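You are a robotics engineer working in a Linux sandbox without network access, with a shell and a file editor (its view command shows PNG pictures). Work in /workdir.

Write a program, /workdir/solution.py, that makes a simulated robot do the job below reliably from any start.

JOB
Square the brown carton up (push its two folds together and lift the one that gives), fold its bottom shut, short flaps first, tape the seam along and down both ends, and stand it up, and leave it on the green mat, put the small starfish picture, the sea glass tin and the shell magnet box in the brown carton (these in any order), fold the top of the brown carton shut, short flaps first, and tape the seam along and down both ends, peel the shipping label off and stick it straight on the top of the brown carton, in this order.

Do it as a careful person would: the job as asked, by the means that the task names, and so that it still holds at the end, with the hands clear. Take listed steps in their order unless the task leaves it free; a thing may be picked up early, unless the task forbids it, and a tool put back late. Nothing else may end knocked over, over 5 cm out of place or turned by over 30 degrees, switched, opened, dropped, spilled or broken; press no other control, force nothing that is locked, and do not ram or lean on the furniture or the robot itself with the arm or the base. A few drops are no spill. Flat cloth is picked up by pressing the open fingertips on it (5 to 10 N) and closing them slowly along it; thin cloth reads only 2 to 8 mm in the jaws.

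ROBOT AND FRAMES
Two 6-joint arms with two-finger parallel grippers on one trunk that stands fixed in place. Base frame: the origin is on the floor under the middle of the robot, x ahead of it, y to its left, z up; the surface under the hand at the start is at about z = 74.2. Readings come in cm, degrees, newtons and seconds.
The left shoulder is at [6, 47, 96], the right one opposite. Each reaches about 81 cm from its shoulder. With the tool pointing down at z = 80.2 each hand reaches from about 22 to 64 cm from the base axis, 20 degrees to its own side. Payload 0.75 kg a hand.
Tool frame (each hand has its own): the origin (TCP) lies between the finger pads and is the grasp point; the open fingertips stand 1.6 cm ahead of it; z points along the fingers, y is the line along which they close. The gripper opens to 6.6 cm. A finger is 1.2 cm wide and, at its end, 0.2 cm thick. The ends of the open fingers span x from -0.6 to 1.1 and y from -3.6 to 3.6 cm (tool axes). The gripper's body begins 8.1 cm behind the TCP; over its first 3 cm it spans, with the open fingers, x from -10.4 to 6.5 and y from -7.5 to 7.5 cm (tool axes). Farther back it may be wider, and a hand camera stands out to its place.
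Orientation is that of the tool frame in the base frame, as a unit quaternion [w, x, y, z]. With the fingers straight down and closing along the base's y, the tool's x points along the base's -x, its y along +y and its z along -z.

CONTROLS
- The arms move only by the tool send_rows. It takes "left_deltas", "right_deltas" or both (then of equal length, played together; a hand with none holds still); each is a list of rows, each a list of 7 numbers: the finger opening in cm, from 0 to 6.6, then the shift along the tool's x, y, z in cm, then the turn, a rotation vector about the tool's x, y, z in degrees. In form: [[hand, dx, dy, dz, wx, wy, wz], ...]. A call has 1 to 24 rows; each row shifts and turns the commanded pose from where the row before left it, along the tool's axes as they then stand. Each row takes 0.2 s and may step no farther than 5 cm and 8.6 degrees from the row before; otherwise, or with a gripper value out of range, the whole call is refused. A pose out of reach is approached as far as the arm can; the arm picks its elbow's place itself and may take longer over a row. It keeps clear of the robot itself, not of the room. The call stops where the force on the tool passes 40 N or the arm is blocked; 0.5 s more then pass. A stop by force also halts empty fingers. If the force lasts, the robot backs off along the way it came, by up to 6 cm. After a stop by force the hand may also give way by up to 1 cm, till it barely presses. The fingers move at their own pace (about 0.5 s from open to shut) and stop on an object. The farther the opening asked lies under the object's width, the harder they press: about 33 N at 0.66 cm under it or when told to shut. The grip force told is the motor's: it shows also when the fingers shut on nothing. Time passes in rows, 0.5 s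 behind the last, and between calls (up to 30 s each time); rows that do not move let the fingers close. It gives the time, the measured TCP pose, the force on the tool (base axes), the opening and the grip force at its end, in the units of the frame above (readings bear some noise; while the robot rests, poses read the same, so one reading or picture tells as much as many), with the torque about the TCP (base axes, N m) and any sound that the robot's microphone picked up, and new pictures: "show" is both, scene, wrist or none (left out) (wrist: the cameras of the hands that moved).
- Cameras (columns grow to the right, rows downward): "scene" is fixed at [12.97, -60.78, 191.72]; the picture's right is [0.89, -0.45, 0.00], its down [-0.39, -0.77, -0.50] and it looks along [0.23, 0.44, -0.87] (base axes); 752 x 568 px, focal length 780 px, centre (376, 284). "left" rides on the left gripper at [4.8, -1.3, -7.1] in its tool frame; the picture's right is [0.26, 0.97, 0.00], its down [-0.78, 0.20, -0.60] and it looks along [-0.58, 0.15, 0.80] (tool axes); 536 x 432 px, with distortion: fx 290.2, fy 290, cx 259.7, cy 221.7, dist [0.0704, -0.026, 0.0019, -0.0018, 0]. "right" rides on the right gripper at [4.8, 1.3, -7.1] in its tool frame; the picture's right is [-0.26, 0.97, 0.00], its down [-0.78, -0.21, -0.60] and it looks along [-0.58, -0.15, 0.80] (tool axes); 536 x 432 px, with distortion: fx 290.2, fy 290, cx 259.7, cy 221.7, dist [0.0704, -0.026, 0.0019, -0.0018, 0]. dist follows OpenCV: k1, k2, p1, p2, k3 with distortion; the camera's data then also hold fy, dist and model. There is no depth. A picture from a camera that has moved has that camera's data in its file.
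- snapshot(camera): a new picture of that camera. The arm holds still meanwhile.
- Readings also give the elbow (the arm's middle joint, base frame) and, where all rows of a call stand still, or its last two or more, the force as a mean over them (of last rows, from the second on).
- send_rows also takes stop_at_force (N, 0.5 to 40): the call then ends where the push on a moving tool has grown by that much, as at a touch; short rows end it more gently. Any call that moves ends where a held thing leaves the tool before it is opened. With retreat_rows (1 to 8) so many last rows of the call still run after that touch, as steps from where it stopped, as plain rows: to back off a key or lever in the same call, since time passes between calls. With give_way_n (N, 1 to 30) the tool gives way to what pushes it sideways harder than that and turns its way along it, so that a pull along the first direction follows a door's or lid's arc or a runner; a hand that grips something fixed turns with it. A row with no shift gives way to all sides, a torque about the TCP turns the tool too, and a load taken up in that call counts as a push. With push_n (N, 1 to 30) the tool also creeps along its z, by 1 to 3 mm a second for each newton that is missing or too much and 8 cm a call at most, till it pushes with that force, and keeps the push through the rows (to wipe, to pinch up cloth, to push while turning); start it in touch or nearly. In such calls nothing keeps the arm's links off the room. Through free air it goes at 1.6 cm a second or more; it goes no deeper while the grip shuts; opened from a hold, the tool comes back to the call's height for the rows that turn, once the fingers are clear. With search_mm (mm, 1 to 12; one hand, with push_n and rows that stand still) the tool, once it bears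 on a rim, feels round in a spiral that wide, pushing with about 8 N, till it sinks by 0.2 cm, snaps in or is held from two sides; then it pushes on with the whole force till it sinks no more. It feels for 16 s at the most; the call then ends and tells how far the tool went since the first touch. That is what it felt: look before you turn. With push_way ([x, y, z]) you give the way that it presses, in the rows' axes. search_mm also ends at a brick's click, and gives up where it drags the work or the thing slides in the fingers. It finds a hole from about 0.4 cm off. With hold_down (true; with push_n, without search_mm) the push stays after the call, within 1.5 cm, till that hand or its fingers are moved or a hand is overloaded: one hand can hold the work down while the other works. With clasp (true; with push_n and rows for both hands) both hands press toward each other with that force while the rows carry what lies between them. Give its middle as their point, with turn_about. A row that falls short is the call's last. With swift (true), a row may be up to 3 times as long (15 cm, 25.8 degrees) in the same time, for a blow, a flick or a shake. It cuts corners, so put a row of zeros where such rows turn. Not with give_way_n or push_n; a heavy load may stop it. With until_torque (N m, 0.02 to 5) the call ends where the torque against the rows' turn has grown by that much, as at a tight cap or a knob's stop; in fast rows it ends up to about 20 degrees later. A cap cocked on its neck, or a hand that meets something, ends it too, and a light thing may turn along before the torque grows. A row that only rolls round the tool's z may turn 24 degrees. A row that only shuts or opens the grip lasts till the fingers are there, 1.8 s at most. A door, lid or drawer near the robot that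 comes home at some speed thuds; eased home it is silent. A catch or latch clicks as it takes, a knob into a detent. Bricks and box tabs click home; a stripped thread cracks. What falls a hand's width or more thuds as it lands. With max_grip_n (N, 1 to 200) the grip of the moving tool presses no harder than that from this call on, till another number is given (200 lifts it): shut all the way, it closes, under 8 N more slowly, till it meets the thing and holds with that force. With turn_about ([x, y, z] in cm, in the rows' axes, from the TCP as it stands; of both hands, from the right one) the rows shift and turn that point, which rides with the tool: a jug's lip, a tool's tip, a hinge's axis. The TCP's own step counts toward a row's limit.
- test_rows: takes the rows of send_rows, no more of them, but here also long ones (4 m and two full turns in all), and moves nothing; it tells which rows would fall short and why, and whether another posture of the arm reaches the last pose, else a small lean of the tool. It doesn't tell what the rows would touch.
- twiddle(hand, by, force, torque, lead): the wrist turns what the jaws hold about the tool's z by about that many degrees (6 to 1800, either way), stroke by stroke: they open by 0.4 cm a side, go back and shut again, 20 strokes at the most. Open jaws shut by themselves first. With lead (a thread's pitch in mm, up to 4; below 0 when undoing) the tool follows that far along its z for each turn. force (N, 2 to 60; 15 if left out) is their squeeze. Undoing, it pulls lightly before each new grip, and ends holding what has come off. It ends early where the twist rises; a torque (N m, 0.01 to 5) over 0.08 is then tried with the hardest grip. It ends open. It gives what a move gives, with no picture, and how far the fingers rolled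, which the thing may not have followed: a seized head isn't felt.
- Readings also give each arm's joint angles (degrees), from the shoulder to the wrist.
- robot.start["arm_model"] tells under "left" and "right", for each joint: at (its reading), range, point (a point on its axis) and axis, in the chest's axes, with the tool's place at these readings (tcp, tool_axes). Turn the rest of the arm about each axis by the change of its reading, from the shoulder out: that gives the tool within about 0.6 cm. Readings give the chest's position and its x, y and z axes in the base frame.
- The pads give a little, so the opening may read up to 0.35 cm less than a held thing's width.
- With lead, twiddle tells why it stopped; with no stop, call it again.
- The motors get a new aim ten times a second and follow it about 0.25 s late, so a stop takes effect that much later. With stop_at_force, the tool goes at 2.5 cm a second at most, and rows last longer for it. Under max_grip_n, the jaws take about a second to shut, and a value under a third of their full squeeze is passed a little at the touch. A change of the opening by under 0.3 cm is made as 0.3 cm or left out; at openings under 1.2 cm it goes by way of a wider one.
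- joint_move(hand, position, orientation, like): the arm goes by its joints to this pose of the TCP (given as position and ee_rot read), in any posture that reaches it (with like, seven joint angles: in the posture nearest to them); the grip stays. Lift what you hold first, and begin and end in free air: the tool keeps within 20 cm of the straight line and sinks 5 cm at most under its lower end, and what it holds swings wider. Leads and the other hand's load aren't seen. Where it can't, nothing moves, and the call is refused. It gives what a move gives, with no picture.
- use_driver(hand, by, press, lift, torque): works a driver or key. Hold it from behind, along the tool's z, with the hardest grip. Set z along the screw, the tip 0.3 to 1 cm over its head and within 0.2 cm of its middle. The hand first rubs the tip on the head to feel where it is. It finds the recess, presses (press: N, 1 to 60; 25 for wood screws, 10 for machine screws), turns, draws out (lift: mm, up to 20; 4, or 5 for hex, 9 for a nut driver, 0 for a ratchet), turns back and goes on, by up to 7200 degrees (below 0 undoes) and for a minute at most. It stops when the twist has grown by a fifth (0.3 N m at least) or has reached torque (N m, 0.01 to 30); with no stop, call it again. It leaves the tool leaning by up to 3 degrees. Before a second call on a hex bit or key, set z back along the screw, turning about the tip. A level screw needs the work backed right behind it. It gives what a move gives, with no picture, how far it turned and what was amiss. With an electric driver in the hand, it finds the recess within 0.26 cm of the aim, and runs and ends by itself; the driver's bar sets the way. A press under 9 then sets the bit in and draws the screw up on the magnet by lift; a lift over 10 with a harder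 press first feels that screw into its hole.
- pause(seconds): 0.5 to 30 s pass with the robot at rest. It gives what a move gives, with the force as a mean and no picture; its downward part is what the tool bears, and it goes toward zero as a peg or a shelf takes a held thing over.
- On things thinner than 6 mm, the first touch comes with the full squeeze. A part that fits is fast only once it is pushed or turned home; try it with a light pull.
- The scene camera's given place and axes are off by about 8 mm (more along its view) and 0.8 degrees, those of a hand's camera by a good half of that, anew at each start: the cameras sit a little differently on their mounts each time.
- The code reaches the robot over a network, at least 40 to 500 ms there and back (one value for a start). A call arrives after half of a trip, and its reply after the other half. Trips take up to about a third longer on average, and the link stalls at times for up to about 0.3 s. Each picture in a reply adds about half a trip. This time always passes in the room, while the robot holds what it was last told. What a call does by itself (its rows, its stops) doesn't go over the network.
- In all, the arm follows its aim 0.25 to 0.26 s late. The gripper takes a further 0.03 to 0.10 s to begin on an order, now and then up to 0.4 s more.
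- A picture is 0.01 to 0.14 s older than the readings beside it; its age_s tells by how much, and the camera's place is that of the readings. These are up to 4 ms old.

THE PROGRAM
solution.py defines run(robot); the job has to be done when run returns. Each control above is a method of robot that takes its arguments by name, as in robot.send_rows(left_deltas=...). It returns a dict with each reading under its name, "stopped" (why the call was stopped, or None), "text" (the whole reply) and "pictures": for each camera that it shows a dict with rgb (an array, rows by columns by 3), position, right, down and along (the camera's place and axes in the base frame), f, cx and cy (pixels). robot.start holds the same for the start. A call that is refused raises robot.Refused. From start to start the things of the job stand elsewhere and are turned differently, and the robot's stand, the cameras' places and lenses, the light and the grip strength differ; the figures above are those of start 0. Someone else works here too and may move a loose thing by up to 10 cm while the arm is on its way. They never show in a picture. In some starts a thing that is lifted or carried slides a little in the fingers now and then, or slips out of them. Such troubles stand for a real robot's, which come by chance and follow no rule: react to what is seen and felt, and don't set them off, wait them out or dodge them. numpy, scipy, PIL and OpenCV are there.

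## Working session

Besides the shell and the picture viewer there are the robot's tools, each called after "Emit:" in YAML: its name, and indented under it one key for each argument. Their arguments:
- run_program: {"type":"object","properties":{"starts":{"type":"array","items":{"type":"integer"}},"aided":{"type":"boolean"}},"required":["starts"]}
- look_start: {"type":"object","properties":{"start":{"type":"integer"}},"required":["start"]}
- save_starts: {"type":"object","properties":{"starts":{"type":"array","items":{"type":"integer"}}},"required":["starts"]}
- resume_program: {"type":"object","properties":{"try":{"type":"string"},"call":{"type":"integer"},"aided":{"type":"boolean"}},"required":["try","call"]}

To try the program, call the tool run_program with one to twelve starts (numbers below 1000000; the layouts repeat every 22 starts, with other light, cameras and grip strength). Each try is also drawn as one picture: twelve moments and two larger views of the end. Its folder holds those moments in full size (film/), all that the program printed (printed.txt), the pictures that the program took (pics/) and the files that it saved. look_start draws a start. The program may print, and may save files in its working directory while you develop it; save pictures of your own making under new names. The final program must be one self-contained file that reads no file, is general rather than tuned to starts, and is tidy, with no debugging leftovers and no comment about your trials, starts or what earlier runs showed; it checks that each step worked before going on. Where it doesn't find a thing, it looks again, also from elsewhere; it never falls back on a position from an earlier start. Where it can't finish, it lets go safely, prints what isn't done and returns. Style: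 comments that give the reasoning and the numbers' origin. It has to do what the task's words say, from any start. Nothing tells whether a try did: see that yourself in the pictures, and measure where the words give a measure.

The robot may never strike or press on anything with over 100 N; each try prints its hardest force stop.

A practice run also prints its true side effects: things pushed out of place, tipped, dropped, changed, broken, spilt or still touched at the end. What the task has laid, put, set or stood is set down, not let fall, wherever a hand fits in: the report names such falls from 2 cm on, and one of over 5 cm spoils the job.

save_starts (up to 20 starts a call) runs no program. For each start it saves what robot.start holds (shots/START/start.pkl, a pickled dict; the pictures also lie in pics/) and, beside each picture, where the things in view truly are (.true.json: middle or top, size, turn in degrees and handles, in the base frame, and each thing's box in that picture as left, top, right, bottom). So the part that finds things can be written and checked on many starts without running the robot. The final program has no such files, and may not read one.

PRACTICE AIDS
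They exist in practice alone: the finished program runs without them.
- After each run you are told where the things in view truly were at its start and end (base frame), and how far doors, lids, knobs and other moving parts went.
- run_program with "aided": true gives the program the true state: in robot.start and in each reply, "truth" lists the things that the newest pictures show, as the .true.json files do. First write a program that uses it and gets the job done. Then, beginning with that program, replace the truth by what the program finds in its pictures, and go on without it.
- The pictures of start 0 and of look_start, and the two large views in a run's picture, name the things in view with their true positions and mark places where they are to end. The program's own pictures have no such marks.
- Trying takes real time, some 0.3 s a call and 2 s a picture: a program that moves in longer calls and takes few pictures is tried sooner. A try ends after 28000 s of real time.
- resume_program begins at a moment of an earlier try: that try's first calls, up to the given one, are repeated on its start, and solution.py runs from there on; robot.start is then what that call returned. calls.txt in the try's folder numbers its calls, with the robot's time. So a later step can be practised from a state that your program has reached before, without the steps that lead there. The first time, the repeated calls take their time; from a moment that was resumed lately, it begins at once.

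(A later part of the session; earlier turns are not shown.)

```bash
cd /workdir; cat src/a_geom.py src/b_arm.py | head -c 29500
```

```text
import contextlib
import functools

import cv2
import numpy as np
from scipy.spatial.transform import Rotation

# ----------------------------------------------------------------------------
# Geometry.  Lengths are in cm, angles in degrees, poses are 4 x 4 matrices.
# ----------------------------------------------------------------------------
X, Y, Z = np.eye(3)
SIGNS = np.array([(a, b, c) for a in (-1, 1) for b in (-1, 1) for c in (-1, 1)])
inv = np.linalg.inv
norm = np.linalg.norm


class Trouble(Exception):
    """A step did not work."""


class Shortfall(Trouble):
    """An arm did not get where it was sent."""


class Slipped(Trouble):
    """A hand has lost what it held."""


def vec(*a):
    return np.array(a, float)


def unit(v):
    return np.asarray(v, float) / norm(v)


def cos(deg):
    return np.cos(np.radians(deg))


def sin(deg):
    return np.sin(np.radians(deg))


def wrap(deg, period=360):
    return (deg + period / 2) % period - period / 2


def heading(v):
    return np.degrees(np.arctan2(v[1], v[0]))


def rot(axis, deg):
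    return rot_exp(unit(axis) * deg)


def rot_exp(w):
    return cv2.Rodrigues(np.radians(np.asarray(w, float)))[0]


def rot_log(R):
    return np.degrees(Rotation.from_matrix(R).as_rotvec())


def axes(z, x=None, y=None):
    """The rotation with this z axis and with x (or y) as near to the given one as can be."""
    z = unit(z)
    x = unit(np.cross(y, z)) if x is None else unit(x - z * (x @ z))
    return np.column_stack([x, np.cross(z, x), z])


def pose(p=(0, 0, 0), R=np.eye(3)):
    M = np.eye(4)
    M[:3, :3], M[:3, 3] = R, p
    return M


def place(M, p):
    return np.asarray(p, float) @ M[:3, :3].T + M[:3, 3]


def level_pose(x, y, turn, z=0.0):
    return pose((x, y, z), rot(Z, turn))


def block(M, half):
    return place(M, SIGNS * half)


def shifted(M, d):
    return pose(M[:3, 3] + d, M[:3, :3])


def blend(A, B, t):
    return pose(A[:3, 3] * (1 - t) + B[:3, 3] * t, A[:3, :3] @ rot_exp(rot_log(A[:3, :3].T @ B[:3, :3]) * t))


def steps_between(A, B, step, turn):
    far, angle = norm(A[:3, 3] - B[:3, 3]), norm(rot_log(A[:3, :3].T @ B[:3, :3]))
    return int(max(1, np.ceil(far / step), np.ceil(angle / turn)))


def densify(paths, step, turn):
    """Fill in poses along paths of equal length, which stay in time with each other."""
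    out = [[] for _ in paths]
    for i in range(len(paths[0]) - 1):
        n = max(steps_between(p[i], p[i + 1], step, turn) for p in paths)
        for o, p in zip(out, paths):
            o += [blend(p[i], p[i + 1], k / n) for k in range(1, n + 1)]
    return out


def solve(misses, start, scale, rounds=8):
    """Gauss-Newton: the numbers that make the misses least, where misses far over scale count little."""
    p = vec(*start)
    for _ in range(rounds):
        now = misses(p)
        slopes = np.array([(misses(p + d) - now) / 1e-5 for d in 1e-5 * np.eye(len(p))])
        weighted = slopes / (1 + (now / scale) ** 2)
        p = p - np.linalg.solve(weighted @ slopes.T + 1e-9 * np.eye(len(p)), weighted @ now)
    return p


# ----------------------------------------------------------------------------
# The arms: kinematics, collision model and a planner for moves in free air.
# Link lengths and ranges are those of robot.start["arm_model"].
# ----------------------------------------------------------------------------
TABLE = 74.0
LINKS = (((0, 0, 0), Z), ((0, 0, 0), Y), ((6, 0, 30), Y), ((0, 0, 20), Z), ((0, 0, 10), Y), ((0, 0, 10.5), Z))
LOW, HIGH = vec(-175, -104, 2, -175, -105, -175), vec(175, 70, 178, 175, 126, 175)
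SLACK = -2.5  # a path may pass a limit by so many degrees; the hand then stays up to 2 cm off it
SWEEP = vec(1, 1, 0.8, 0.35, 0.4, 0.25)  # about the cm that the hand sweeps for a degree of each joint
GIVE = vec(0.33, 0.2, 0.22, 0.6, 0.3, 2.5)  # degrees that each joint yields to a N m (lag against torque read)
TIP = vec(0.25, 0, 1.6)  # middle of the fingertips, tool frame
PLINTH = (pose((-10, 0, 70)), vec(26, 70, 14))  # the robot's own platform


PARK = vec(-60, -15, 125, 0, 55, 0)  # beside the table, out of the scene camera's way


def tip_at(p, R):
    return pose(p - R @ TIP, R)


def pointing(toward, tilt, x):
    """Tool axes with the fingers tipped from straight down toward a level direction, and the camera's side at x."""
    return axes(toward * sin(tilt) - Z * cos(tilt), x=x)


class Arm:
    def __init__(self, name):
        self.name = name
        self.side = 1 if name == "left" else -1
        self.shoulder = vec(6, 47 * self.side, 96)
        self.signs = vec(-1, 1, 1, -1, 1, -1) if name == "left" else np.ones(6)
        self.camera = pose((4.8, -1.26 * self.side, -7.14),
                           axes((-0.577, 0.153 * self.side, 0.802), x=vec(0.256 * self.side, 0.967, 0)))
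        self.adjust(np.zeros(16))
        self.q = self.q_read = self.read = self.motors = self.told = self.sent = self.force = None
        self.width = self.grip = 6.6
        self.lean, self.trim = np.zeros(6), np.zeros(6)  # see command()
        self.push = np.zeros(3)  # force to exert, base axes
        self.carry()

    def carry(self, least=-1.0, balls=(), weight=0.0, balance=TIP, point=TIP):
        """Say what the hand holds (tool frame): the opening under which it is lost, its shape as balls
        (x, y, z, radius), its weight and where that acts, and the point that works on other things.
        """
        self.least, self.load = least, np.reshape(balls, (-1, 4))
        self.weight, self.balance, self.point = weight, balance, point

    def adjust(self, errors):
        """Take on the calibration: what the joints' zeros, the shoulder and the camera's seat are off by."""
        self.zero = errors[:6]
        self.base = pose(self.shoulder + errors[6:9], rot_exp((*errors[9:11], 0)))
        self.mount = pose(R=rot_exp((*errors[14:], 0))) @ self.camera @ pose(errors[11:14])

    def take_reading(self, reply):
        w, x, y, z = reply[self.name + "_ee_rot"]
        self.told = pose(reply[self.name + "_position"], Rotation.from_quat([x, y, z, w]).as_matrix())
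        self.motors = np.delete(np.array(reply[self.name + "_joint angles"], float), 2)  # the third never turns
        self.q_read = self.motors + self.zero
        self.read = self.fk(self.q_read)
        self.force = np.array(reply[self.name + "_wrist_force"], float)
        self.width = reply[self.name + "_gripper_width"]

    @property
    def aim(self):
        return self.fk(self.q)

    def frames(self, Q):
        """Origins and axes of the six joints and of the tool, for each row of joint angles."""
        A = np.radians(np.atleast_2d(Q) * self.signs)
        p, R, out = np.tile(self.base[:3, 3], (len(A), 1)), np.tile(self.base[:3, :3], (len(A), 1, 1)), []
        for k, (offset, axis) in enumerate(LINKS):
            p = p + R @ vec(*offset)
            R = R @ Rotation.from_rotvec(A[:, k:k + 1] * axis).as_matrix()
            out.append((p, R))
        return out + [(p + 9.5 * R[:, :, 2], R)]

    def fk(self, q):
        p, R = self.frames(q)[-1]
        return pose(p[0], R[0])

    def ik(self, M):
        """Both elbow-up solutions (wrist flipped or not), and the reach that is left over."""
        M = inv(self.base) @ M
        w = M[:3, 3] - 20 * M[:3, 2]
        upper, fore, kink = np.hypot(6, 30), 30.0, heading((30, 6))
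        d = np.clip(norm(w), 5, upper + fore - 1e-3)
        waist = heading(w)
        bend = np.degrees(np.arccos((d * d - upper ** 2 - fore ** 2) / (2 * upper * fore)))
        lift = np.degrees(np.arccos((d * d + upper ** 2 - fore ** 2) / (2 * upper * d)))
        shoulder, elbow = heading((w[2], norm(w[:2]))) - lift - kink, bend + kink
        W = (rot(Z, waist) @ rot(Y, shoulder + elbow)).T @ M[:3, :3]
        a, b, c = heading(W[:2, 2]), np.degrees(np.arccos(np.clip(W[2, 2], -1, 1))), heading((-W[2, 0], W[2, 1]))
        wrists = ((a, b, c), (wrap(a + 180), -b, wrap(c + 180)))
        return [vec(waist, shoulder, elbow, *t) * self.signs for t in wrists], upper + fore - norm(w)

    def lag(self):
        """How far the working point is short of its aim."""
        return place(self.aim, self.point) - place(self.read, self.point)

    def reaching(self, point):
        """The easiest pose with the fingertips at a point: tipped away from the shoulder, short of a straight wrist."""
        away = (point - self.shoulder) * (1, 1, 0)
        return tip_at(point, pointing(unit(away), np.interp(norm(away), (32, 54), (3, 25)), -away))

    def follow(self, q, path):
        """Joint angles along the path, from q on, and their least margin to a limit in degrees."""
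        Q, margin = [], np.inf
        for M in path:
            options, spare = self.ik(M)
            q = min((q + wrap(s - q) for s in options), key=lambda s: np.abs(s - q).sum())
            margin = min(margin, (q - self.zero - LOW).min(), (HIGH - q + self.zero).min(), 5 * spare)
            Q.append(q)
        return np.clip(Q, LOW + self.zero + 1, HIGH + self.zero - 1), margin

    def leads_into(self, path):
        """Whether the hand is at the start of a path, in a posture that keeps all of it in range."""
        near = steps_between(self.aim, path[0], 3, 12) == 1
        return near and self.follow(self.q, densify([[self.aim] + path], 1, 3)[0])[1] >= SLACK

    def posture(self, path):
        """Joint angles along a path in the wrist posture that keeps all of it in range, and their margin."""
        dense = [path[0]] + densify([path], 3, 6)[0]
        options = [self.follow(q, dense) for q in self.ik(path[0])[0]]
        return max(options, key=lambda o: 100 * min(o[1], 8) - np.abs((o[0][0] - self.q) * SWEEP).sum())

    def room(self, path, boxes):
        """The least room in cm to obstacles, to joint limits and to a straight wrist; the fingers may touch the table."""
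        Q, margin = self.posture(path)
        return min(margin / 4, np.abs(Q[:, 4]).min() / 7, self.clearance(Q, boxes, fingers=False).min())

    def roomiest(self, paths, boxes, enough):
        """The first path that has room enough, or else the one with the most."""
        rooms = []
        for path in paths:
            rooms.append(self.room(path, boxes))
            if rooms[-1] >= enough:
                break
        return paths[int(np.argmax(rooms))]

    def command(self, q):
        """The pose to send so that the joints come to rest at q.

        Each joint stays behind its command by its friction, on the side that it last moved to, and
        the shoulder also sags with the arm's weight.  The figures are a fit to the joint readings
        after free moves; uncorrected they come to 2 cm at full reach.  trim holds the remainder.
        """
        self.lean = np.clip(self.lean + (q - self.q) / 0.2, -1, 1)
        self.q = q
        f = self.frames(q)
        out = [(f[k][0][0] - self.shoulder) @ f[0][1][0, :, 0] for k in (2, 4, 6)]
        weight = vec(0.091, 0.1, 0.042) @ out  # N m at the shoulder, from elbow, wrist and tool
        friction = vec(0.12, 0.52 + 0.055 * weight, 0.36, 0.18, 0.2, 0.2)
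        sag = vec(0, 0.145 * weight - 0.45, 0.1, 0, 0, 0)
        at = f[6][0][0] + np.array([self.point, self.balance]) @ f[6][1][0].T
        forces = np.array([self.push, self.weight * Z])
        torque = [(R[0] @ axis) @ np.cross(at - p[0], forces).sum(0) / 100 for (p, R), (_, axis) in zip(f, LINKS)]
        motors = q - self.zero + self.lean * friction - sag + self.trim + GIVE * self.signs * torque
        return pose(self.shoulder) @ inv(self.base) @ self.fk(motors)

    def balls(self, Q):
        """Centres and radii of balls that cover fingers, gripper, cameras, load and links."""
        w = self.grip / 2
        hand = [(x, s * (w + y), z, r) for s in (-1, 1)
                for x, y, z, r in ((0.25, 0.2, 1, 0.7), (0, 0.7, -1.5, 1.2), (0, 1.3, -5, 2))]
        hand += [(0, y, -10.3, 2.6) for y in (-5, 0, 5)]
        hand += [(-7.6, 0, -10.6, 3.2), (-4, 0, -12, 2.5), (4.8, 0, -8.8, 2.4), (0, 0, -14.5, 3.6), (0, 0, -20, 4)]
        hand = np.vstack([hand, self.load])
        f = self.frames(Q)
        centres, radii = [f[6][0][:, None] + np.einsum("nij,kj->nki", f[6][1], hand[:, :3])], list(hand[:, 3])
        for a, b, shares, r in ((2, 4, (0, 0.2, 0.4, 0.6, 0.8), 4), (1, 2, (0.4, 0.7), 5)):
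            centres.append(np.stack([f[a][0] * (1 - t) + f[b][0] * t for t in shares], 1))
            radii += [r] * len(shares)
        return np.concatenate(centres, 1), np.array(radii)

    def shape(self):
        """Corners of convex parts that cover the arm as it stands: the two fingers first."""
        f = [pose(p[0], R[0]) for p, R in self.frames(self.q_read)]
        fingers = [np.vstack([block(f[6] @ pose((0.25, s * (self.width / 2 + 0.15), 1.5)), (1.0, 0.4, 0.3)),
                              block(f[6] @ pose((0, s * (self.width / 2 + 1.5), -6)), (2.8, 2.0, 0.1))]) for s in (-1, 1)]
        hand = [block(f[6] @ pose((x, 0, z)), half) for x, z, half in
                ((0, -9.5, (3.5, 8, 3.5)), (-2, -11.5, (9.5, 3.5, 4)), (0, -18, (4, 4.5, 6)))]
        return fingers + hand + [np.vstack([block(f[a], 4.5), block(f[b], 5.5)]) for a, b in ((4, 2), (2, 1))]

    def clearance(self, Q, boxes, other=None, fingers=True):
        """Free space round the arm for each row of joint angles; boxes are (pose, half sizes)."""
        P, r = self.balls(Q)
        free = (P[..., 2] - TABLE - r)[:, 0 if fingers else 6:].min(1)
        base = (pose(self.shoulder - Z * 6), vec(9, 9, 10))
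        for M, half in [PLINTH, base] + boxes:
            e = np.abs((P - M[:3, 3]) @ M[:3, :3]) - half
            gaps = norm(np.maximum(e, 0), axis=-1) + np.minimum(e.max(-1), 0) - r
            free = np.minimum(free, gaps[:, :-2 if M is base[0] else None].min(1))  # the upper arm sits on the base
        # From about 0.15 N m on, a load swivels between the fingers: that counts as an obstacle too.
        twist = np.cross(self.balance, self.frames(Q)[-1][1][:, 2])[:, 1] * self.weight
        free = np.minimum(free, 15 - np.abs(twist))
        if other:
            C, s = other.balls(other.q_read)
            free = np.minimum(free, (norm(P[:, :, None] - C[0], axis=-1) - r[:, None] - s).min((1, 2)) - 1.5)
        return free


def joint_line(corners, step):
    out = [corners[0][None]]
    for a, b in zip(corners, corners[1:]):
        out.append(np.linspace(a, b, int(np.abs((b - a) * SWEEP).sum() / step) + 2)[1:])
    return np.vstack(out)


def plan(start, goal, clearance, margin=3.0):
    """Corners of a short joint path that keeps the margin, except close to its two ends."""
    ends, rng = clearance(np.array([start, goal])), np.random.default_rng(0)

    def keeps_clear(Q):
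        allowed = [c - 0.3 + 0.12 * np.abs((Q - q) * SWEEP).sum(1) for c, q in zip(ends, (start, goal))]
        return clearance(Q) >= np.minimum(margin, np.minimum(*allowed))

    for spread in (0, 6, 12, 24, 48):  # up to two corners, ever farther from the straight line and mostly above it
        aside = rng.normal(size=(150 if spread else 1, 6)) / np.sqrt(SWEEP) - (0, 1, 0, 0, 0, 0)
        vias = np.clip(np.linspace(start, goal, len(aside)) + spread * aside, LOW + 8, HIGH - 8)
        nodes = np.vstack([start, goal, vias[keeps_clear(vias)]])
        is_free = functools.cache(lambda a, b: keeps_clear(joint_line(nodes[[a, b]], 3)).all())
        lengths = norm((nodes[:, None] - nodes) * SWEEP, axis=-1)
        lengths += 3 * (lengths > 0)  # what a corner costs
        for index in np.argsort(lengths[0][:, None] + lengths + lengths[1], axis=None):
            a, b = divmod(int(index), len(nodes))
            if is_free(0, a) and is_free(b, 1) and is_free(a, b):
                return list(nodes[list(dict.fromkeys((0, a, b, 1)))])
    raise Trouble("no free way for the arm")


class Mover:
    """Moves both arms to poses in the base frame."""

    def __init__(self, robot):
        self.robot = robot
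        self.left, self.right = self.arms = Arm("left"), Arm("right")
        self.heard = ""  # the sounds since a step last cleared this
        self.take(robot.start)
        for arm in self.arms:
            arm.q = arm.q_read

    def take(self, reply):
        self.reply = reply
        self.heard += "".join(line for line in reply.get("text", "").splitlines() if line.startswith("heard"))
        for arm in self.arms:
            arm.take_reading(reply)

    def other(self, arm):
        return self.left if arm is self.right else self.right

    def obstacles(self):
        return []

    def jump(self, arm, q):
        """Go straight to joint angles, by the joints.  False if the robot refuses that."""
        sent = arm.command(q)
        x, y, z, w = Rotation.from_matrix(sent[:3, :3]).as_quat().tolist()
        try:
            self.take(self.robot.joint_move(hand=arm.name, position=sent[:3, 3].tolist(), orientation=[w, x, y, z],
                                            like=np.insert(q - arm.zero, 2, 0).tolist()))
        except self.robot.Refused:
            return False
        arm.sent = sent
        return True

    def anchor(self, arm):
        """Rows are relative, so the commanded pose has to be known: a joint move in place sets it."""
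        arm.trim, arm.sent = np.zeros(6), arm.told
        self.jump(arm, arm.q_read)

    def play(self, tracks, push=None, **options):
        """Play joint paths of equal length, {arm: rows of joint angles}; push ramps to {arm: force}."""
        arms, done, count = list(tracks), 0, len(next(iter(tracks.values())))
        ramps = {arm: np.linspace(arm.push, force, count + 1)[1:] for arm, force in (push or {}).items()}
        while done < count:
            rows, index = {arm: [] for arm in arms}, []
            for k in range(done, count):
                if len(index) > 21:  # a call takes 24 rows, and a step may have to be split in three
                    break
                for arm, ramp in ramps.items():
                    arm.push = ramp[k]
                split = densify([[arm.sent, arm.command(tracks[arm][k])] for arm in arms], 4.9, 8.4)
                for arm, poses in zip(arms, split):
                    for M in poses:
                        D, arm.sent = inv(arm.sent) @ M, M
                        rows[arm].append([float(arm.grip), *D[:3, 3].tolist(), *rot_log(D[:3, :3]).tolist()])
                index += [k] * len(split[0])
            self.take(self.robot.send_rows(**{arm.name + "_deltas": rows[arm] for arm in arms}, **options))
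            done, stopped = index[-1] + 1, self.reply["stopped"]
            if stopped:  # that makes the measured pose the commanded one, also for a hand that was holding still
                for arm in self.arms:
                    arm.q, arm.sent = arm.q_read if arm in arms else arm.q, arm.told
                holding = {arm: arm.push for arm in self.arms if arm not in arms and arm.push.any()}
                if holding and "held thing left" in stopped:
                    self.press(holding)
            for arm in arms:
                if arm.width < arm.least:
                    arm.carry()
                    arm.push = 0 * Z
                    raise Slipped("the %s hand lost its hold" % arm.name)
            if stopped:
                if "held thing left" not in stopped:
                    raise (Shortfall if "blocked" in stopped else Trouble)("the arm was stopped: " + stopped)
                # That stop also comes when card slides out from between open fingers, which does no harm.
                done = int(np.argmin(sum(np.abs((tracks[arm][:done] - arm.q) * SWEEP).sum(1) for arm in arms))) + 1
                done = min(max(done, index[0] + 1), count - 1) if index[0] < count - 1 else count
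            elif "out of reach" in self.reply["text"]:
                goals = {arm: tracks[arm][done - 1] for arm in arms}
                for arm in arms:
                    self.anchor(arm)
                if any(steps_between(arm.read, arm.fk(q), 3, 12) > 1 or np.abs(arm.q - q).max() > 45 for arm, q in goals.items()):
                    raise Shortfall("a pose was out of reach")
                for arm, q in goals.items():
                    arm.q = q

    def go(self, paths, step=2.0, turn=6.0, **options):
        """Straight moves through {arm: pose or list of poses}; step and turn are those of one row."""
        lists = [[arm.aim] + (p if isinstance(p, list) else [p]) for arm, p in paths.items()]
        tracks = {}
        for arm, path in zip(paths, densify(lists, step, turn)):
            tracks[arm], margin = arm.follow(arm.q, path)
            if margin < SLACK:
                raise Trouble("the path is out of the %s arm's range" % arm.name)
        self.play(tracks, **options)

    def nudge(self, arm, d, step=1.0):
        self.go({arm: shifted(arm.aim, d)}, step)

    def settle(self, *arms, within=0.2):
        """In free air: take out what the readings show to be left of the lag."""
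        for _ in range(3):
            off = [arm for arm in arms if norm(arm.read[:3, 3] - arm.aim[:3, 3]) > within]
            if not off:
                break
            for arm in off:
                miss = arm.q - arm.q_read
                arm.trim = np.clip(arm.trim + miss, -3, 3)
                arm.lean = np.clip(arm.lean + miss / 0.4, -1, 1)
            self.play({arm: [arm.q] * 2 for arm in off})

    def press(self, forces, rows=5, **options):
        self.play({arm: np.array([arm.q] * rows) for arm in forces}, forces, **options)

    def feel(self, arm, way, reach):
        """Step along a way till the hand falls behind, and leave the aim at the touch.  False if nothing is there.

        The forces read are mostly friction; 5 mm of lag are about 2 N.
        """
        first, lags = arm.aim, []
        for gone in np.arange(0.8, reach, 0.35):
            self.go({arm: shifted(first, way * gone)}, 0.2)
            lags.append(arm.lag() @ way)
            if lags[-1] > min(lags[-4:]) + 0.5:
                arm.q = arm.follow(arm.q, [shifted(first, way * (gone - lags[-1] + min(lags[-4:])))])[0][0]
                return True
        return False

    def creep(self, arm, goal):
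        """Go to a pose in short steps, each worth about 10 N if it meets something.  False if it does."""
        way = unit(goal[:3, 3] - arm.aim[:3, 3])
        for M in densify([[arm.aim, goal]], 0.6, 3)[0]:
            self.go({arm: M})
            if arm.lag() @ way > 0.7:
                arm.q = arm.q_read
                return False
        return True

    def let_up(self, *arms):
        """End a push before the hands move on, or they would drag what they pressed."""
        self.go({arm: shifted(arm.aim, -0.8 * unit(arm.push)) for arm in arms}, 0.3, push={arm: 0 * Z for arm in arms})

    def set_grip(self, width, *arms, **options):
        for arm in arms:
            arm.grip = width
        self.play({arm: np.array([arm.q] * 3) for arm in arms}, **options)

    def travel(self, arm, goal, then=(), grip=None):
        """Go round all obstacles to joint angles, or to a pose in a posture that suits the poses to come."""
        if goal.ndim == 2:
            (goal, *_), margin = arm.posture([goal] + list(then))
            if margin < SLACK:
                raise Trouble("the path is out of the %s arm's range" % arm.name)
        arm.grip, arm.trim, boxes = arm.grip if grip is None else grip, arm.trim / 2, self.obstacles()
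        for last_try in (False, False, True):
            corners = plan(arm.q, goal, lambda Q: arm.clearance(Q, boxes, self.other(arm)))
            try:
                return self.trace(arm, corners)
            except Shortfall:
                if last_try:
                    raise

    def trace(self, arm, corners):
        """Follow straight lines between joint angles."""
        rows, step = [], 2 if arm.weight > 2 else 3.5  # far out, the shoulder cannot lift a load fast
        for leg in zip(corners, corners[1:]):
            Q = joint_line(leg, 0.6)
            p, R = arm.frames(Q)[-1]
            straight, last = np.nonzero(np.abs(Q[:, 4]) < 12)[0], 0
            for k in range(1, len(Q)):
                if len(straight) and k == straight[0] + 1:  # rows cannot steer a wrist that is nearly straight
                    self.play({arm: rows + [Q[k - 1]]})
                    rows, last = [], straight[-1] if self.jump(arm, Q[straight[-1]]) else k - 1
                if k > last and (k == len(Q) - 1 or np.trace(R[last].T @ R[k + 1]) < 1 + 2 * cos(7.3)
                                 or norm(p[k + 1] - p[last]) > step or np.abs(Q[k + 1] - Q[last]).max() > 9):
                    rows, last = rows + [Q[k]], k
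        self.play({arm: rows or [corners[-1]]})

    def approach(self, paths, grip):
        """Bring the hands to the first poses of {arm: path}."""
        for arm, path in paths.items():
            self.travel(arm, path[0], path[1:], grip)
        self.settle(*paths)

    def park(self, *arms):
        for arm in arms:
            if np.abs(arm.q - PARK).max() > 5:
                self.travel(arm, PARK)
```

```bash
cd /workdir; cat src/f_sight.py src/g_square.py
```

```text
# ----------------------------------------------------------------------------
# Looking: where the mat, the carton and the loose things are.
# ----------------------------------------------------------------------------
# What the arms keep off without looking: all that lies low on the table, and the leaflet,
# a tent 27 cm high whose front leans back by 20 degrees, from 4 cm or more behind the mat.
LOW_THINGS = (pose((55, 0, TABLE)), vec(38, 70, 6))
LEAFLET = (pose((61.5, -11, TABLE), rot(Y, 20)) @ pose((12, 0, 14)), vec(12, 31, 14))
SURE = 0.62  # a thing's score: shadows and other things come to 0.56, the thing itself mostly to over 0.7
GRID = slab(range(-14, 15, 2), range(-20, 21, 2), MAT)


class Sight(Mover):
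    def __init__(self, robot):
        super().__init__(robot)
        self.scene = self.scene_as_told = View(robot.start["pictures"]["scene"]).pose
        self.casts = {name: View(picture).cast() for name, picture in robot.start["pictures"].items()}
        self.mat = self.carton = None
        self.places = {}  # {kind: pose} of what lies on the table
        self.sightings = []  # of the mat's grid
        self.rng = np.random.default_rng(0)
        self.clutter = False  # scene pixels that have the carton's colour but are not the carton

    def things(self, but=None):
        leaflet = shifted(LEAFLET[0], X * (0 if self.mat is None else max(0, self.mat[0, 3] - 42.5))), LEAFLET[1]
        return [leaflet] + [(M @ B, half) for kind, M in self.places.items() if kind is not but for B, half in kind.boxes]

    def obstacles(self):
        return [LOW_THINGS] + self.things() + (self.carton.boxes() if self.carton else [])

    def look(self, arm=None):
        """A picture from a hand's camera, or else from the scene camera."""
        name = arm.name if arm else "scene"
        self.take(self.robot.pause(seconds=0.5))
        view = View(self.robot.snapshot(camera=name)["pictures"][name], self.casts[name])
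        if arm:
            view.pose = arm.read @ arm.mount
            view.hide(arm.shape()[:2] + self.other(arm).shape())
        else:
            view.pose = self.scene
            view.hide(self.left.shape() + self.right.shape())
            view.clear *= np.logical_not(self.clutter & (view.card > 0.2))
        return view

    def find_mat(self):
        """The mat and the flat carton, as the scene camera tells them before it is calibrated."""
        for posture in (PARK, PARK + vec(-30, -25, 0, 0, 0, 0)):
            for arm in self.arms:
                self.travel(arm, posture)
            view = self.look()
            mat, _ = view.search(GREEN_MAT, (45, 0), 25, GREEN_MAT.turns, 0.5)
            flat, _ = view.search(FLAT_CARTON, mat, 18, FLAT_CARTON.turns, 0.5)

            def parts(p):
                return GREEN_MAT.at(level_pose(*p[:3])) + Carton("lying", *p[3:], skew=2).parts()

            fit, agreement = view.match([view.green, view.card], parts, (*mat, *flat), (2, 2, 4) * 2)
            if agreement > 0.8:
                self.mat, self.carton = level_pose(*fit[:3]), Carton("lying", *fit[3:], skew=2)
                carton = cv2.dilate(view.paint(self.carton.parts()), np.ones((13, 13))) > 0
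                self.clutter = cv2.dilate(np.uint8((view.card > 0.2) & ~carton), np.ones((3, 3))) > 0
                return
        raise Trouble("the mat with the flat carton was not found")

    def grid_views(self, arm):
        """Joint angles from which the hand's camera sees much of the grid, each unlike those before."""
        rng, boxes, (M, half), views = self.rng, self.obstacles(), self.carton.bounds(), []
        spots = place(self.mat, GRID)
        spots = spots[(np.abs(place(inv(M), spots)) > half + 0.5).any(1)]
        for _ in range(1500):
            way = rot_exp((*rng.normal(size=2) * 22, 0)) @ -Z
            R = axes(way, x=rng.normal(size=3)) @ rot(X, -12)  # the fingers hide the lower part of the picture
            camera = pose(rng.choice(spots) - way * rng.uniform(22, 32), R)
            Q, margin = arm.follow(arm.ik(camera @ inv(arm.mount))[0][rng.integers(2)], [camera @ inv(arm.mount)])
            if margin > 8 and way[2] < -0.75 and arm.clearance(Q, boxes, self.other(arm))[0] > 3:
                x, y, z = place(inv(camera), spots).T
                rays = spots + np.linspace(0, 1, 25)[:, None, None] * (camera[:3, 3] - spots)
                hidden = (np.abs(place(inv(M), rays)) < half).all(2).any(0)
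                views.append((Q[0], ((abs(x) < 0.8 * z) & (abs(y + 0.3 * z) < 0.4 * z) & ~hidden).sum()))
        taken = [motors + arm.zero for a, motors, *_ in self.sightings if a is arm]
        for _ in range(min(10, len(views))):
            q, _ = max(views, key=lambda v: v[1] * min([norm(v[0] - t) for t in taken] + [130]))
            taken.append(q)
            yield q

    def calibrate_arms(self, wanted):
        """Take pictures of the grid till each hand has about so many that agree."""
        def missing(arm):
            return wanted - sum(sighting[0] is arm for sighting in self.sightings)

        for _ in range(3):
            for arm in filter(missing, self.arms):
                for q in self.grid_views(arm):
                    self.travel(arm, q, grip=6.6)
                    grid = read_grid(self.look(arm), self.mat, self.carton)
                    self.sightings += [(arm, arm.motors, *grid)] if grid else []
                    if not missing(arm):
                        break
                self.park(arm)
            if self.sightings:
                zeros = [arm.zero for arm in self.arms]
                self.mat, self.sightings = calibrate(self.arms, self.sightings, self.mat)
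                for arm, zero in zip(self.arms, zeros):
                    arm.q = arm.q + arm.zero - zero
            if max(map(missing, self.arms)) <= 1:
                return
        if max(map(missing, self.arms)) > wanted - 3:
            raise Trouble("the mat's grid could not be read")

    def calibrate(self, wanted):
        """The arms by the grid, and then the scene camera by the mat's outline."""
        self.calibrate_arms(wanted)
        self.scene = self.scene_as_told
        view, carton = self.look(), self.carton

        def camera(p):
            return self.scene @ pose(p[:3], rot_exp(p[3:6]))

        def parts(p):  # moving the things the other way is the same as moving the camera
            things = GREEN_MAT.at(self.mat) + carton.changed(p[6:]).parts()
            return [(place(self.scene @ inv(camera(p)), corners), number) for corners, number in things]

        fit, _ = view.match([view.green, view.card], parts, np.zeros(10), (0.8, 0.8, 1.2, 0.8, 0.8, 0.8, 3, 3, 5, 0.5))
        self.scene, self.carton = camera(fit), carton.changed(fit[6:10])

    def find_carton(self, *guesses, skew=0.01, flaps=()):
        """Fit the carton to a scene picture, and tell by how many cm it had to be moved.

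        It is in one of the guessed states; skew and flaps say how far those may be off the guess.
        """
        view, best = self.look(), None
        spread = (4, 4, 10, skew, *flaps)
        # Someone may have moved it by 10 cm: where the fit is poor, begin from places round about.
        for x, y in [(0, 0)] + [(8 * cos(a), 8 * sin(a)) for a in range(0, 360, 60)]:
            for guess in guesses or [self.carton]:
                def parts(p):
                    return GREEN_MAT.at(self.mat) + start.changed(p).parts()

                start = guess.changed((x, y, 0, 0))
                fit, agreement = view.match([view.green, view.card], parts, np.zeros(len(spread)), spread, (16, 8, 4, 2, 1))
                if best is None or view.misfit < best[0]:
                    best = view.misfit, agreement, start.changed(fit)
            if best[1] > 0.92:
                break
        if best[1] < 0.8:
            raise Trouble("the carton is not as it should be")
        before, self.carton = self.carton, best[2]
        return self.carton.off(before)

    def look_from(self, arm, spot, far, tilts=(0, 15, 30, 45), sides=range(0, 360, 45)):
        """Look at a spot with a hand's camera, at the first of the tilts that the arm allows.  None if there is none."""
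        options, boxes = [], self.obstacles()
        for tilt in tilts:
            for side in sides if tilt else [0]:
                way = pointing(rot(Z, side) @ X, tilt, Y)[:, 2]
                for turn in range(0, 360, 30):
                    M = pose(spot - far * way, axes(way, x=rot(Z, turn) @ X) @ rot(X, -15)) @ inv(arm.mount)
                    Q, margin = arm.posture([M])
                    if margin > 5 and arm.clearance(Q, boxes, self.other(arm))[0] > 2:
                        options.append(Q[0])
            if options:
                self.travel(arm, min(options, key=lambda q: np.abs((q - arm.q) * SWEEP).sum()), grip=6.6)
                return self.look(arm)
        return None

    def bare_mat(self, view):
        """The mat's pixels, as its edge could pass for a thing's."""
        mat = (view.paint(GREEN_MAT.at(self.mat)) > 0) & (view.green > 0.3)
        return cv2.dilate(np.uint8(mat), np.ones((7, 7))) > 0

    def spot(self, view, kind, centre, reach):
        """The likeliest pose of a loose thing in a view, and its score."""
        M, score = view.find(kind, centre, reach, self.bare_mat(view))
        if kind is GUN and score:  # its parts lie at different heights, which the flat pattern ignores
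            fit, _ = view.match([view.blue, view.orange], lambda p: GUN.at(M @ level_pose(*p)), (0, 0, 0), (1, 1, 4), (4, 2, 1))
            M = M @ level_pose(*fit)
        return M, score

    def survey(self, arm, kinds):
        """Find things on an arm's side of the table with its camera."""
        scores = dict.fromkeys(kinds, 0.5)  # in glaring light a thing may never score more than a little over that

        def spots():
            """Where they were last, where the scene camera sees something like them, and then all over."""
            yield from [self.places[kind][:2, 3] for kind in kinds if kind in self.places]
            self.park(arm)
            scene = self.look()
            for kind in kinds:
                if scores[kind] < SURE:
                    yield scene.search(kind, (50, 32 * arm.side), 25, kind.turns, 0.4, self.bare_mat(scene))[0][:2]
            yield from [(x, y * arm.side) for y in (38, 22, 50) for x in (42, 60, 30)]

        for x, y in spots():
            view = self.look_from(arm, vec(x, y, TABLE + 3), 40)
            for kind in kinds if view else []:
                M, score = self.spot(view, kind, (x, y), 25)
                taken = any(norm((M - P)[:2, 3]) < 4 for other, P in self.places.items() if other is not kind)
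                if score > max(scores[kind], SURE * taken):
                    self.places[kind], scores[kind] = M, score
            if min(scores.values()) > SURE:
                break
        for kind in kinds:
            if scores[kind] == 0.5:
                raise Trouble("the %s was not found" % kind.name)

    def is_still_there(self, arm, kind):
        """A last look from just over a thing, where too little of it shows to do more than check."""
        view, M = self.look(arm), self.places[kind]
        turns = [heading(M[:, 0]) + turn for turn in (-20, 0, 20)]
        (x, y, _), _ = view.search(kind, M[:2, 3], 10, turns, 0.2, self.bare_mat(view))
        return norm((x, y) - M[:2, 3]) < 1.2

    def reach_for(self, arm, kind, choose, grip):
        """Bring a hand over a loose thing and look again from there, as it may be moved meanwhile.

        choose gives the path for the thing's pose; its first pose has the thing in the hand's picture.
        """
        for _ in range(5):
            before = self.places[kind]
            path = choose(before)
            self.approach({arm: path}, grip)
            M, score = self.spot(self.look(arm), kind, before[:2, 3], 12)
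            M = pose(M[:3, 3], before[:3, :3]) if kind is TIN else M
            if score > 0.35 and steps_between(M, before, 1.5, 8) == 1:
                self.places[kind] = M
                return [M @ inv(before) @ P for P in path]
            if score > SURE:
                self.places[kind] = M
            else:
                self.survey(arm, [kind])
        raise Trouble("the %s could not be made out from close by" % kind.name)


# ----------------------------------------------------------------------------
# Squaring the carton up and standing it on its top flaps.
# ----------------------------------------------------------------------------
SPRUNG = 76  # the skew that the carton keeps by itself


class Squaring(Sight):
    def reach_for_carton(self, paths_for, grip, **loose):
        """Bring the hands to the paths for the carton; it may be moved meanwhile, so look again from there."""
        for _ in range(4):
            self.approach(paths_for(self.carton), grip)
            moved = self.find_carton(**loose)
            paths = paths_for(self.carton)
            if moved < 1.7:
                self.approach({arm: path for arm, path in paths.items() if not arm.leads_into(path)}, grip)
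                self.go({arm: path[0] for arm, path in paths.items()}, 1)
                return paths
        raise Trouble("the carton does not stay in its place")

    def squaring_paths(self, carton):
        """Fingertip poses, in a frame under the middle of the lower wall: the walls are 22 and 15 cm."""
        base = level_pose(carton.x, carton.y, carton.turn, MAT) @ pose(-X * HALF_SHORT * cos(carton.skew))

        def at(x, z, tilt):
            return base @ tip_at(vec(x, 0, z), pointing(X, tilt, -Y))

        def fold(angle, out=0.0):
            """The right fold swings round the lower wall's right edge, against the flank of the finger.

            That flank has to face the left fold: if it faced higher, the carton would ride up it.
            """
            aside, under = np.interp(angle, (2, 10, 45), (0.3, 0, 0.2)), np.interp(angle, (2, 10, 45), (0.35, 0.45, 1.2))
            return at(11 + aside + out + 15 * cos(angle), CARD - under + 15 * sin(angle), np.interp(angle, (10, 45), (-22, -5)))

        first = carton.skew if carton.skew > 8 else 2
        # The left fingertip stands on the mat; its hand leans back before the left wall rises against it.
        left = [at(-13, 7, 30), at(-12.5, 1.5, 30), at(-12.3, 0, 30), at(-11.3, 0, 30)]
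        right = [shifted(fold(first, 2), 6 * Z), shifted(fold(first, 1.5), Z), fold(first, 1.2), fold(first)]
        for angle in np.interp(range(7), (0, 1, 2, 6), (first + 8, first + 17, first + 27, 92)):
            left.append(at(-11.2, 0, np.interp(angle, (50, 92), (30, 45))))
            right.append(fold(angle))
        # Let go at 90 degrees it would fall flat again.  Folded on to 130 it springs back to about 76.
        for angle in (6, 12, 20, 28, 37, 45, 30, 15, 5, 0):
            left.append(at(11 - 21.9 * cos(angle), 0.4 + 21.9 * sin(angle), 45 + angle / 4))
            right.append(at(10.7, 14.3, -8 - angle / 2))
        left += [at(-12.5, 2, 45), at(-15, 8, 45)]
        right += [at(16, 14.3, -15), at(19, 20, -15)]
        return {self.left: left, self.right: right}

    def slide_carton(self, goal, within=1.2):
        """Slide the flat or shut carton under two fingertips, which grip it better than the mat does."""
        def paths_for(carton):
            flat = carton.stance == "lying"
            top = level_pose(carton.x, carton.y, carton.turn, MAT + 0.9) if flat else shifted(carton.rim, CARD * Z)
            spots = ((-10, 0), (11, 0)) if flat else ((-7, 4.5), (7, -4.5))  # beside the tape
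            return {arm: [arm.reaching(place(top, (*spot, z))) for z in (6, 2, 0)] for arm, spot in zip(self.arms, spots)}

        for force in (6, 9, 12):
            if self.carton.off(goal) < within:
                break
            paths = self.reach_for_carton(paths_for, 0)
            start, push = self.carton, {arm: -force * Z for arm in self.arms}
            way = [paths_for(start.changed(share * vec(goal.x - start.x, goal.y - start.y, goal.turn - start.turn, 0)))
                   for share in (0.25, 0.5, 0.75, 1)]
            self.go({arm: path[1:] for arm, path in paths.items()}, 1)
            self.press(push)
            self.go({arm: [paths[arm][2] for paths in way] for arm in self.arms}, 1, 2)
            self.let_up(*self.arms)
            self.go({arm: path[0] for arm, path in way[-1].items()})
            self.find_carton(goal)

    def squaring_place(self):
        """Where both hands have the most room: mostly aslant, with the right fold beside the gun's slim handle."""
        def room(carton):
            paths = [(arm, path[1:18:2]) for arm, path in self.squaring_paths(carton).items()]
            paths.append((self.left, self.standing_path(carton.squared(SPRUNG))))
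            return min(arm.room(path, self.things()) for arm, path in paths)

        places = [self.carton.but(x=x, y=y, turn=turn) for x, turn in ((37, -120), (38.5, -115), (41, -110))
                  for y in (-10, -8.5, -11.5, -7, -13)]
        return max(places, key=lambda carton: min(room(carton), 2))

    def square_up(self):
        left, right = self.arms
        for force in (22, 27, 30):
            if self.carton.skew < 8:
                self.slide_carton(self.squaring_place())
            paths = self.reach_for_carton(self.squaring_paths, 0)
            along = self.carton.frame[:3, 0] * (force if self.carton.skew < 12 else 3)

            def run(first, last, step, **options):
                self.go({arm: path[first:last + 1] for arm, path in paths.items()}, step, **options)

            run(1, 1, 1)
            self.settle(left, right)
            run(2, 2, 0.4, push={left: -4 * Z})
            self.settle(right)
            run(3, 3, 0.4)
            # Nearly flat, the carton only starts to open under about 20 N; lifted without that it tips as a plank.
            self.press({left: along - 4 * Z, right: -along})
            run(4, 4, 0.4)
            run(5, 6, 0.7, push={left: along / 10 - 2 * Z, right: -along / 10})
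            run(7, 10, 0.7, push={left: 0 * Z, right: 0 * Z})
            run(11, 22, 0.7)
            self.carton = self.carton.squared(SPRUNG)
            self.park(right, left)
            self.find_carton(self.carton, self.carton.squared(4), skew=20)
            if self.carton.skew > 60:
                return
        raise Trouble("the carton did not square up")

    def taping_place(self, stance):
        """Across the right arm's line of reach, and so near that its shoulder bears the gun at the far end."""
        return Carton(stance, np.clip(self.mat[0, 3] - 3, 40, 42), -7, -47)

    def standing_path(self, carton):
        goal = self.taping_place("on flaps")
        at = vec(HALF_SHORT * cos(carton.skew) - 6.5, HALF_SHORT * sin(carton.skew) + CARD / 2, HALF_WALL + FLAP - 2)
        R = axes((sin(20), 0, -cos(20)), x=-X)  # this slant keeps the forearm's roll in range
        # The hand comes in sloping by 12 degrees, which keeps the wrist off the robot's platform.
        reach = [carton.frame @ pose(at + back * Z, rot(X, -12) @ R) for back in (5, 0)]
        # The carton hangs from the flap's crease and droops, so it is carried high until it is upright.
        return reach + [shifted(blend(carton.frame, goal.frame, share), lift * Z) @ pose(at, R) for share, lift in
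                        ((0, 7), (0.2, 11), (0.4, 11), (0.6, 10), (0.8, 8), (1, 5), (1, 1.5), (1, -0.2))]

    def stand_on_top_flaps(self):
        """Take the upper bottom flap between the left fingers and swing the carton upright under it."""
        left = self.left
        for _ in range(4):
            path = self.reach_for_carton(lambda carton: {left: self.standing_path(carton)}, 4, skew=5)[left]
            lying, upright = self.carton, self.taping_place("on flaps").but(skew=self.carton.skew)
            self.go({left: path[1]}, 1)
            self.settle(left)
            self.set_grip(0, left, max_grip_n=200)
            try:
                left.carry(0.12)
                self.go({left: path[2:-1]}, 2, 5)
                self.settle(left)
                self.go({left: path[-1]}, 0.5)
                left.carry()
                states = [upright]
            except Slipped:
                states = [lying, lying.but(x=upright.x, y=upright.y, turn=-85), upright, upright.but(turn=-85)]
            self.set_grip(4, left)
            self.go({left: left.aim @ pose(-7 * Z)})
            self.carton = states[0]
            self.park(left)
            self.find_carton(*states, skew=8)
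            if self.carton.stance == "on flaps":
                return
        raise Trouble("the carton could not be stood on its top flaps")
```

```bash
cd /workdir; cat src/k_label.py src/l_job.py src/z_run.py; cat tmp/q5.py
```

```text
# ----------------------------------------------------------------------------
# The label.  A point of its way is (x, z, slope): where the pinched spot is, from
# the middle of the flat label, and how steeply the label runs down from there.
# ----------------------------------------------------------------------------
PINCH = (-4, 0.1, 15)
# The 9.7 cm beyond the pinch do not stretch, and droop by 14 degrees: both ways keep them just taut.
PEELING = ((-3.8, 1, 25), (-3, 2.5, 30), (-2, 4, 30), (-0.5, 6, 30), (1, 8, 30), (1.5, 12, 25))
LAYING = ((-1.9, 9, 25), (-1.9, 5.9, 25), (-2.8, 4.3, 25), (-3.5, 2.7, 25), (-3.9, 1.3, 23), (-4.1, 0.6, 22))
LEAVING = ((-4.1, 1.3, 22), (-8, 1.6, 22), (-11, 5, 22))
# One finger above the label and one under it, from straight ahead or aslant, with the camera on either side.
HOLDS = [tip_at(0 * Z, rot(Z, turn) @ axes(X, x=side * Y)) for turn in (0, -15, 15, -30, 30, -45, 45) for side in (1, -1)]


def label_way(frame, points, hold):
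    return [frame @ pose((x, 0, z), rot(Y, slope)) @ hold for x, z, slope in points]


def feeder_is_bare(view, feeder):
    """Whether the place of the label's far end is as dark as the feeder beyond it; the label is paler by 0.5."""
    under, beyond = (view.sample(view.shade * view.clear, place(feeder, slab(xs, range(-3, 4), LABEL.level))[None])
                     for xs in ((3, 4, 5), (6.5, 7)))
    return np.percentile(under, 90) < np.percentile(beyond, 90) + 0.25


class Labelling(Loading):
    hold = None  # the left tool's pose on the label while it has it

    def peeling_path(self, M, hold):
        path = label_way(shifted(M, LABEL.level * Z), ((-6, 9, 55), (-9, 1.5, 15), (-7.2, 0.8, 15), PINCH) + PEELING, hold)
        # The first pose has the whole label in the camera's view, beyond the fingers.
        return [path[0] @ pose(place(inv(path[0]) @ M, (1, 0, LABEL.level)) - (-2, 0, 11))] + path[1:]

    def label_room(self, M, carton, hold):
        """Room in cm for peeling and laying."""
        left, boxes = self.left, self.things(but=LABEL)
        ways = ((self.peeling_path(M, hold), boxes + carton.boxes()), (label_way(carton.top, LAYING + LEAVING, hold), boxes))
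        return min(2, *(left.room(path, boxes) for path, boxes in ways))

    def labelling_place(self):
        """Wholly on the mat, and out of the way of the hand that fetches the label."""
        best = None
        for y, turn in ((0, -60), (0, -75), (-6, -60), (-6, -75), (0, -90), (-6, -90)):
            carton = self.carton.but(x=self.mat[0, 3] - 1, y=self.mat[1, 3] + y, turn=turn)
            room = max(self.label_room(self.places[LABEL], carton, hold) for hold in HOLDS)
            if best is None or room > best[0]:
                best = room, carton
            if room == 2:
                break
        return best[1]

    def peel_label(self):
        left = self.left

        def choose(M):
            return self.peeling_path(M, max(HOLDS, key=lambda hold: self.label_room(M, self.carton, hold)))

        self.slide_carton(self.labelling_place())
        self.park(self.right, left)
        for _ in range(3):
            path = self.reach_for(left, LABEL, choose, 6.6)
            feeder, left.grip = self.places[LABEL], 3
            self.go({left: path[1:3]}, 1.2)
            self.settle(left)
            self.go({left: path[3]}, 0.6)
            self.settle(left)
            self.set_grip(0, left, max_grip_n=200)
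            self.go({left: path[4:]}, 0.4)
            if feeder_is_bare(self.look(left), feeder):
                self.hold = inv(label_way(shifted(feeder, LABEL.level * Z), [PINCH], np.eye(4))[0]) @ path[3]
                return left.carry(balls=[(0, 0, 5, 5), (0, 0, 9, 5)])
        raise Trouble("the label could not be peeled off")

    def rubbing_pose(self, arm, x, y, z):
        """Closed fingertips on the carton's top, with the hands leaning apart."""
        toward, camera = (rot(Z, -15) @ X, -Z) if arm is self.left else (rot(Z, -50) @ -X, -Z)
        return self.carton.top @ tip_at(vec(x, y, z), pointing(toward, 40, camera))

    def lay_label(self):
        (left, right), hold = self.arms, self.hold
        if hold is None:
            return
        self.reach_for_carton(lambda carton: {left: label_way(carton.top, LAYING + LEAVING, hold)}, 0)
        self.hold = None
        left.carry()
        self.settle(left)
        self.go({left: label_way(self.carton.top, LAYING[1:], hold)}, 0.4)

        # The glue also holds the lower finger, so the right hand presses the far half on before that is drawn out.
        path = [self.rubbing_pose(right, x, 0, z) for x, z in ((6, 7), (4.5, 2), (4.5, 0), (1, 0))]
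        self.approach({right: path}, 0)
        self.go({right: path[1]}, 1)
        self.settle(right)
        self.go({right: path[2]}, 0.5, push={right: -3 * Z})
        self.go({right: path[3]}, 0.5, push={right: self.carton.top[:3, :3] @ vec(-3, 0, -3)})
        left.grip = 1.5
        self.go({left: label_way(self.carton.top, LEAVING, hold)}, 0.35)
        self.let_up(right)
        self.go({right: self.rubbing_pose(right, 3, 0, 3)}, 1)

    def smooth_label(self):
        """Outward with both hands at once, so that the carton stays in its place."""
        left, right = self.arms
        self.approach({arm: [self.rubbing_pose(arm, -arm.side * x, 0, z) for x, z in ((5, 6), (5, 0), (0, 0))]
                       for arm in (right, left)}, 0)
        for middle, y in ((-1.7, 0), (0, 2.6), (1.7, -2.6)):
            def both(out, z, shift=middle):
                return {arm: self.rubbing_pose(arm, shift - arm.side * out, y, z) for arm in self.arms}

            self.go(both(2.2, 1.5), 1)
            self.settle(left, right)
            self.go(both(2.2, 0), 0.5, push=self.from_both_sides((0, 0, -2.5)))
            self.go(both(5.4, 0, 0), 0.4, push=self.from_both_sides((-3, 0, -2.5)))
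            self.let_up(left, right)
            self.go(both(5.4, 2, 0), 1)
        self.go(both(7, 7, 0))
        self.park(right, left)
        self.find_carton()
        self.check_label()

    def check_label(self):
        top = self.carton.top
        stuck = Kind("label", top[2, 3], [(slab((-5.7, 5.7), (-3.8, 3.8), 0), [1])], maps=["paper"])
        (*_, turn), score = self.look().search(stuck, top[:2, 3], 2.5, self.carton.turn + np.arange(-20, 21), 0.2)
        if score < 0.5 or abs(turn - self.carton.turn) > 10:
            raise Trouble("the label is not straight on the carton's top")


# ----------------------------------------------------------------------------
# The job.
# ----------------------------------------------------------------------------
class Job(Labelling):
    def get_ready(self):
        for arm in self.arms:
            self.anchor(arm)
        self.find_mat()
        self.calibrate(5)

    def find_things(self):
        for arm, kinds in ((self.left, ITEMS + (LABEL,)), (self.right, (GUN,))):
            self.survey(arm, kinds)
            self.park(arm)

    def clear_up(self):
        self.bring_gun_home()
        self.park(self.right, self.left)

    def steps(self):
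        return [("find the mat and the carton", self.get_ready),
                ("find the tape gun, the label and the three things", self.find_things),
                ("square the carton up", self.square_up),
                ("stand it with its bottom up", self.stand_on_top_flaps),
                ("calibrate on the part of the mat that it has freed", lambda: self.calibrate(9)),
                ("fold and tape its bottom", self.close_end),
                ("stand it up on the mat", self.turn_over),
                ("spread its long flaps", self.spread_long_flaps),
                ("put the three things in", self.load),
                ("fold and tape its top", self.close_end),
                ("peel the label off", self.peel_label),
                ("stick the label on", self.lay_label),
                ("smooth the label down", self.smooth_label),
                ("leave the tape gun in its place", self.clear_up)]

    def draw_back(self, arm):
        """Out of touch: back along the fingers, or with the gun up and away from the carton, as far as the range allows."""
        away = unit((arm.aim[:3, 3] - self.carton.frame[:3, 3]) * (1, 1, 0)) if self.carton else 0 * Z
        ways = [Z + away / 2, Z] if arm.weight else [-arm.aim[:3, 2], Z - arm.aim[:3, 2], Z]
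        for far in (7, 4):
            for way in ways:
                path = [arm.aim, shifted(arm.aim, far * unit(way))]
                if arm.leads_into(path):
                    return self.go({arm: path[1]}, 1)

    def back_off(self):
        """After a mishap: end all pushes, put down what is held and take the hands out of the way."""
        left, right = self.arms
        right.push = 0 * Z
        if right.weight and left.push.any():  # the tape would drag the carton, so that is held till the tape is cut
            with contextlib.suppress(Trouble):
                self.anchor(right)
                self.press({left: left.push})
                self.draw_back(right)
                self.draw_back(right)
        for arm in self.arms:
            arm.push = 0 * Z
            self.anchor(arm)
        for arm in self.arms:
            if not len(arm.load):
                arm.carry()
                self.set_grip(max(arm.grip, 2), arm)
            if np.abs(arm.q - PARK).max() > 5:
                self.draw_back(arm)
        if right.weight:
            self.put_gun_back()
        if self.item:
            self.put_item_back()
        self.park(right, left)

    def take_stock(self):
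        """Find the carton again, with its flaps wherever the step that was broken off has left them."""
        if self.carton is None:
            return
        if self.carton.stance == "lying":
            self.find_carton(self.carton, self.carton.squared(4), self.carton.squared(SPRUNG), skew=20)
            return
        sprung = [self.carton.but(flaps=(85, 85, 45, 45))] if min(self.carton.flaps[:2]) > 80 else []
        self.find_carton(self.carton, *sprung, skew=5, flaps=(0.1, 0.1, 20, 20))

    def attempt(self, name, step):
        """Do a step, with two more tries from a clean state.  False if it stays undone."""
        for tries in range(4):
            try:
                if tries:
                    self.back_off()
                    if tries == 3:
                        break
                    self.take_stock()
                step()
                return True
            except Exception as trouble:  # whatever it is, the hands must not be left pressing or holding
                print("Trouble on the way to %s: %s." % (name, trouble))
        return False


def run(robot):
    job = Job(robot)
    steps = job.steps()
    while steps and job.attempt(*steps[0]):
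        del steps[0]
    print("Not done: %s." % "; ".join(name for name, _ in steps) if steps else "The parcel is packed, taped and labelled.")
exec(open('/workdir/dev/ck.py').read())
def weight(R,Q):
    f=R.frames(Q); out=[((f[k][0]-R.shoulder)*f[0][1][:,:,0]).sum(1) for k in (2,4,6)]
    b=f[6][0]+f[6][1]@R.balance; return vec(0.091,0.1,0.042)@np.array(out)+0.04*((b-R.shoulder)*f[0][1][:,:,0]).sum(1)
j=layout(3); R=j.right; L=j.left; j.places.pop(GUN); j.hold_gun(SWIVEL)
for x,y,h in ((43,-35,0),(43,-43,0),(43,-35,-15),(43,-43,-15),(50,-35,0),(50,-43,0),(50,-35,-15),(50,-43,-15),(46,-39,-8),(40,-39,-3),(53,-46,-3),(46,-39,3),(46,-39,-25),(46,-48,-8)):
    home=level_pose(x,y,h)
    for st in ('on flaps','on bottom'):
        j.carton=j.taping_place(st).but(flaps=(90,)*4,x=42)
        R.q=PARK; path=j.gun_path(home); Q,m=R.posture(path); R.q=Q[-1]
        P=pose(R.point); A=path[-1]@P; B=j.gun_pose(*BESIDE)@P
        way=[]
        for t,back in ((0,0),(0.2,3),(0.4,5),(0.6,5),(0.8,3),(1,0)):
            M=blend(A,B,t); M[2,3]=np.interp(t,(0,0.3,0.75,1),(A[2,3],80,81,B[2,3])); M[0,3]-=back; way.append(M@inv(P))
        Q2,m2=R.follow(R.q,densify([way],1.5,5)[0]); f=R.frames(Q2)[-1]; tw=np.cross(R.balance,f[1][:,2])[:,1]*4
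        w=R.weight; R.weight=0; c=R.clearance(Q2,j.things()+j.carton.boxes()); R.weight=w
        print(x,y,h,st[3:],'m%.0f q5 %.0f'%(m,Q[-1][4]),'| m%.0f n%d'%(m2,len(Q2)),'c%.1f@%d'%(c.min(),c.argmin()),'z%.0f'%f[0][:,2].max(),'tw %.0f..%.0f'%(tw.min(),tw.max()),'W%.1f'%weight(R,Q2).max(),'s%.0f'%np.abs(Q2[:,4]).min(),np.round(Q2[-1]))
```

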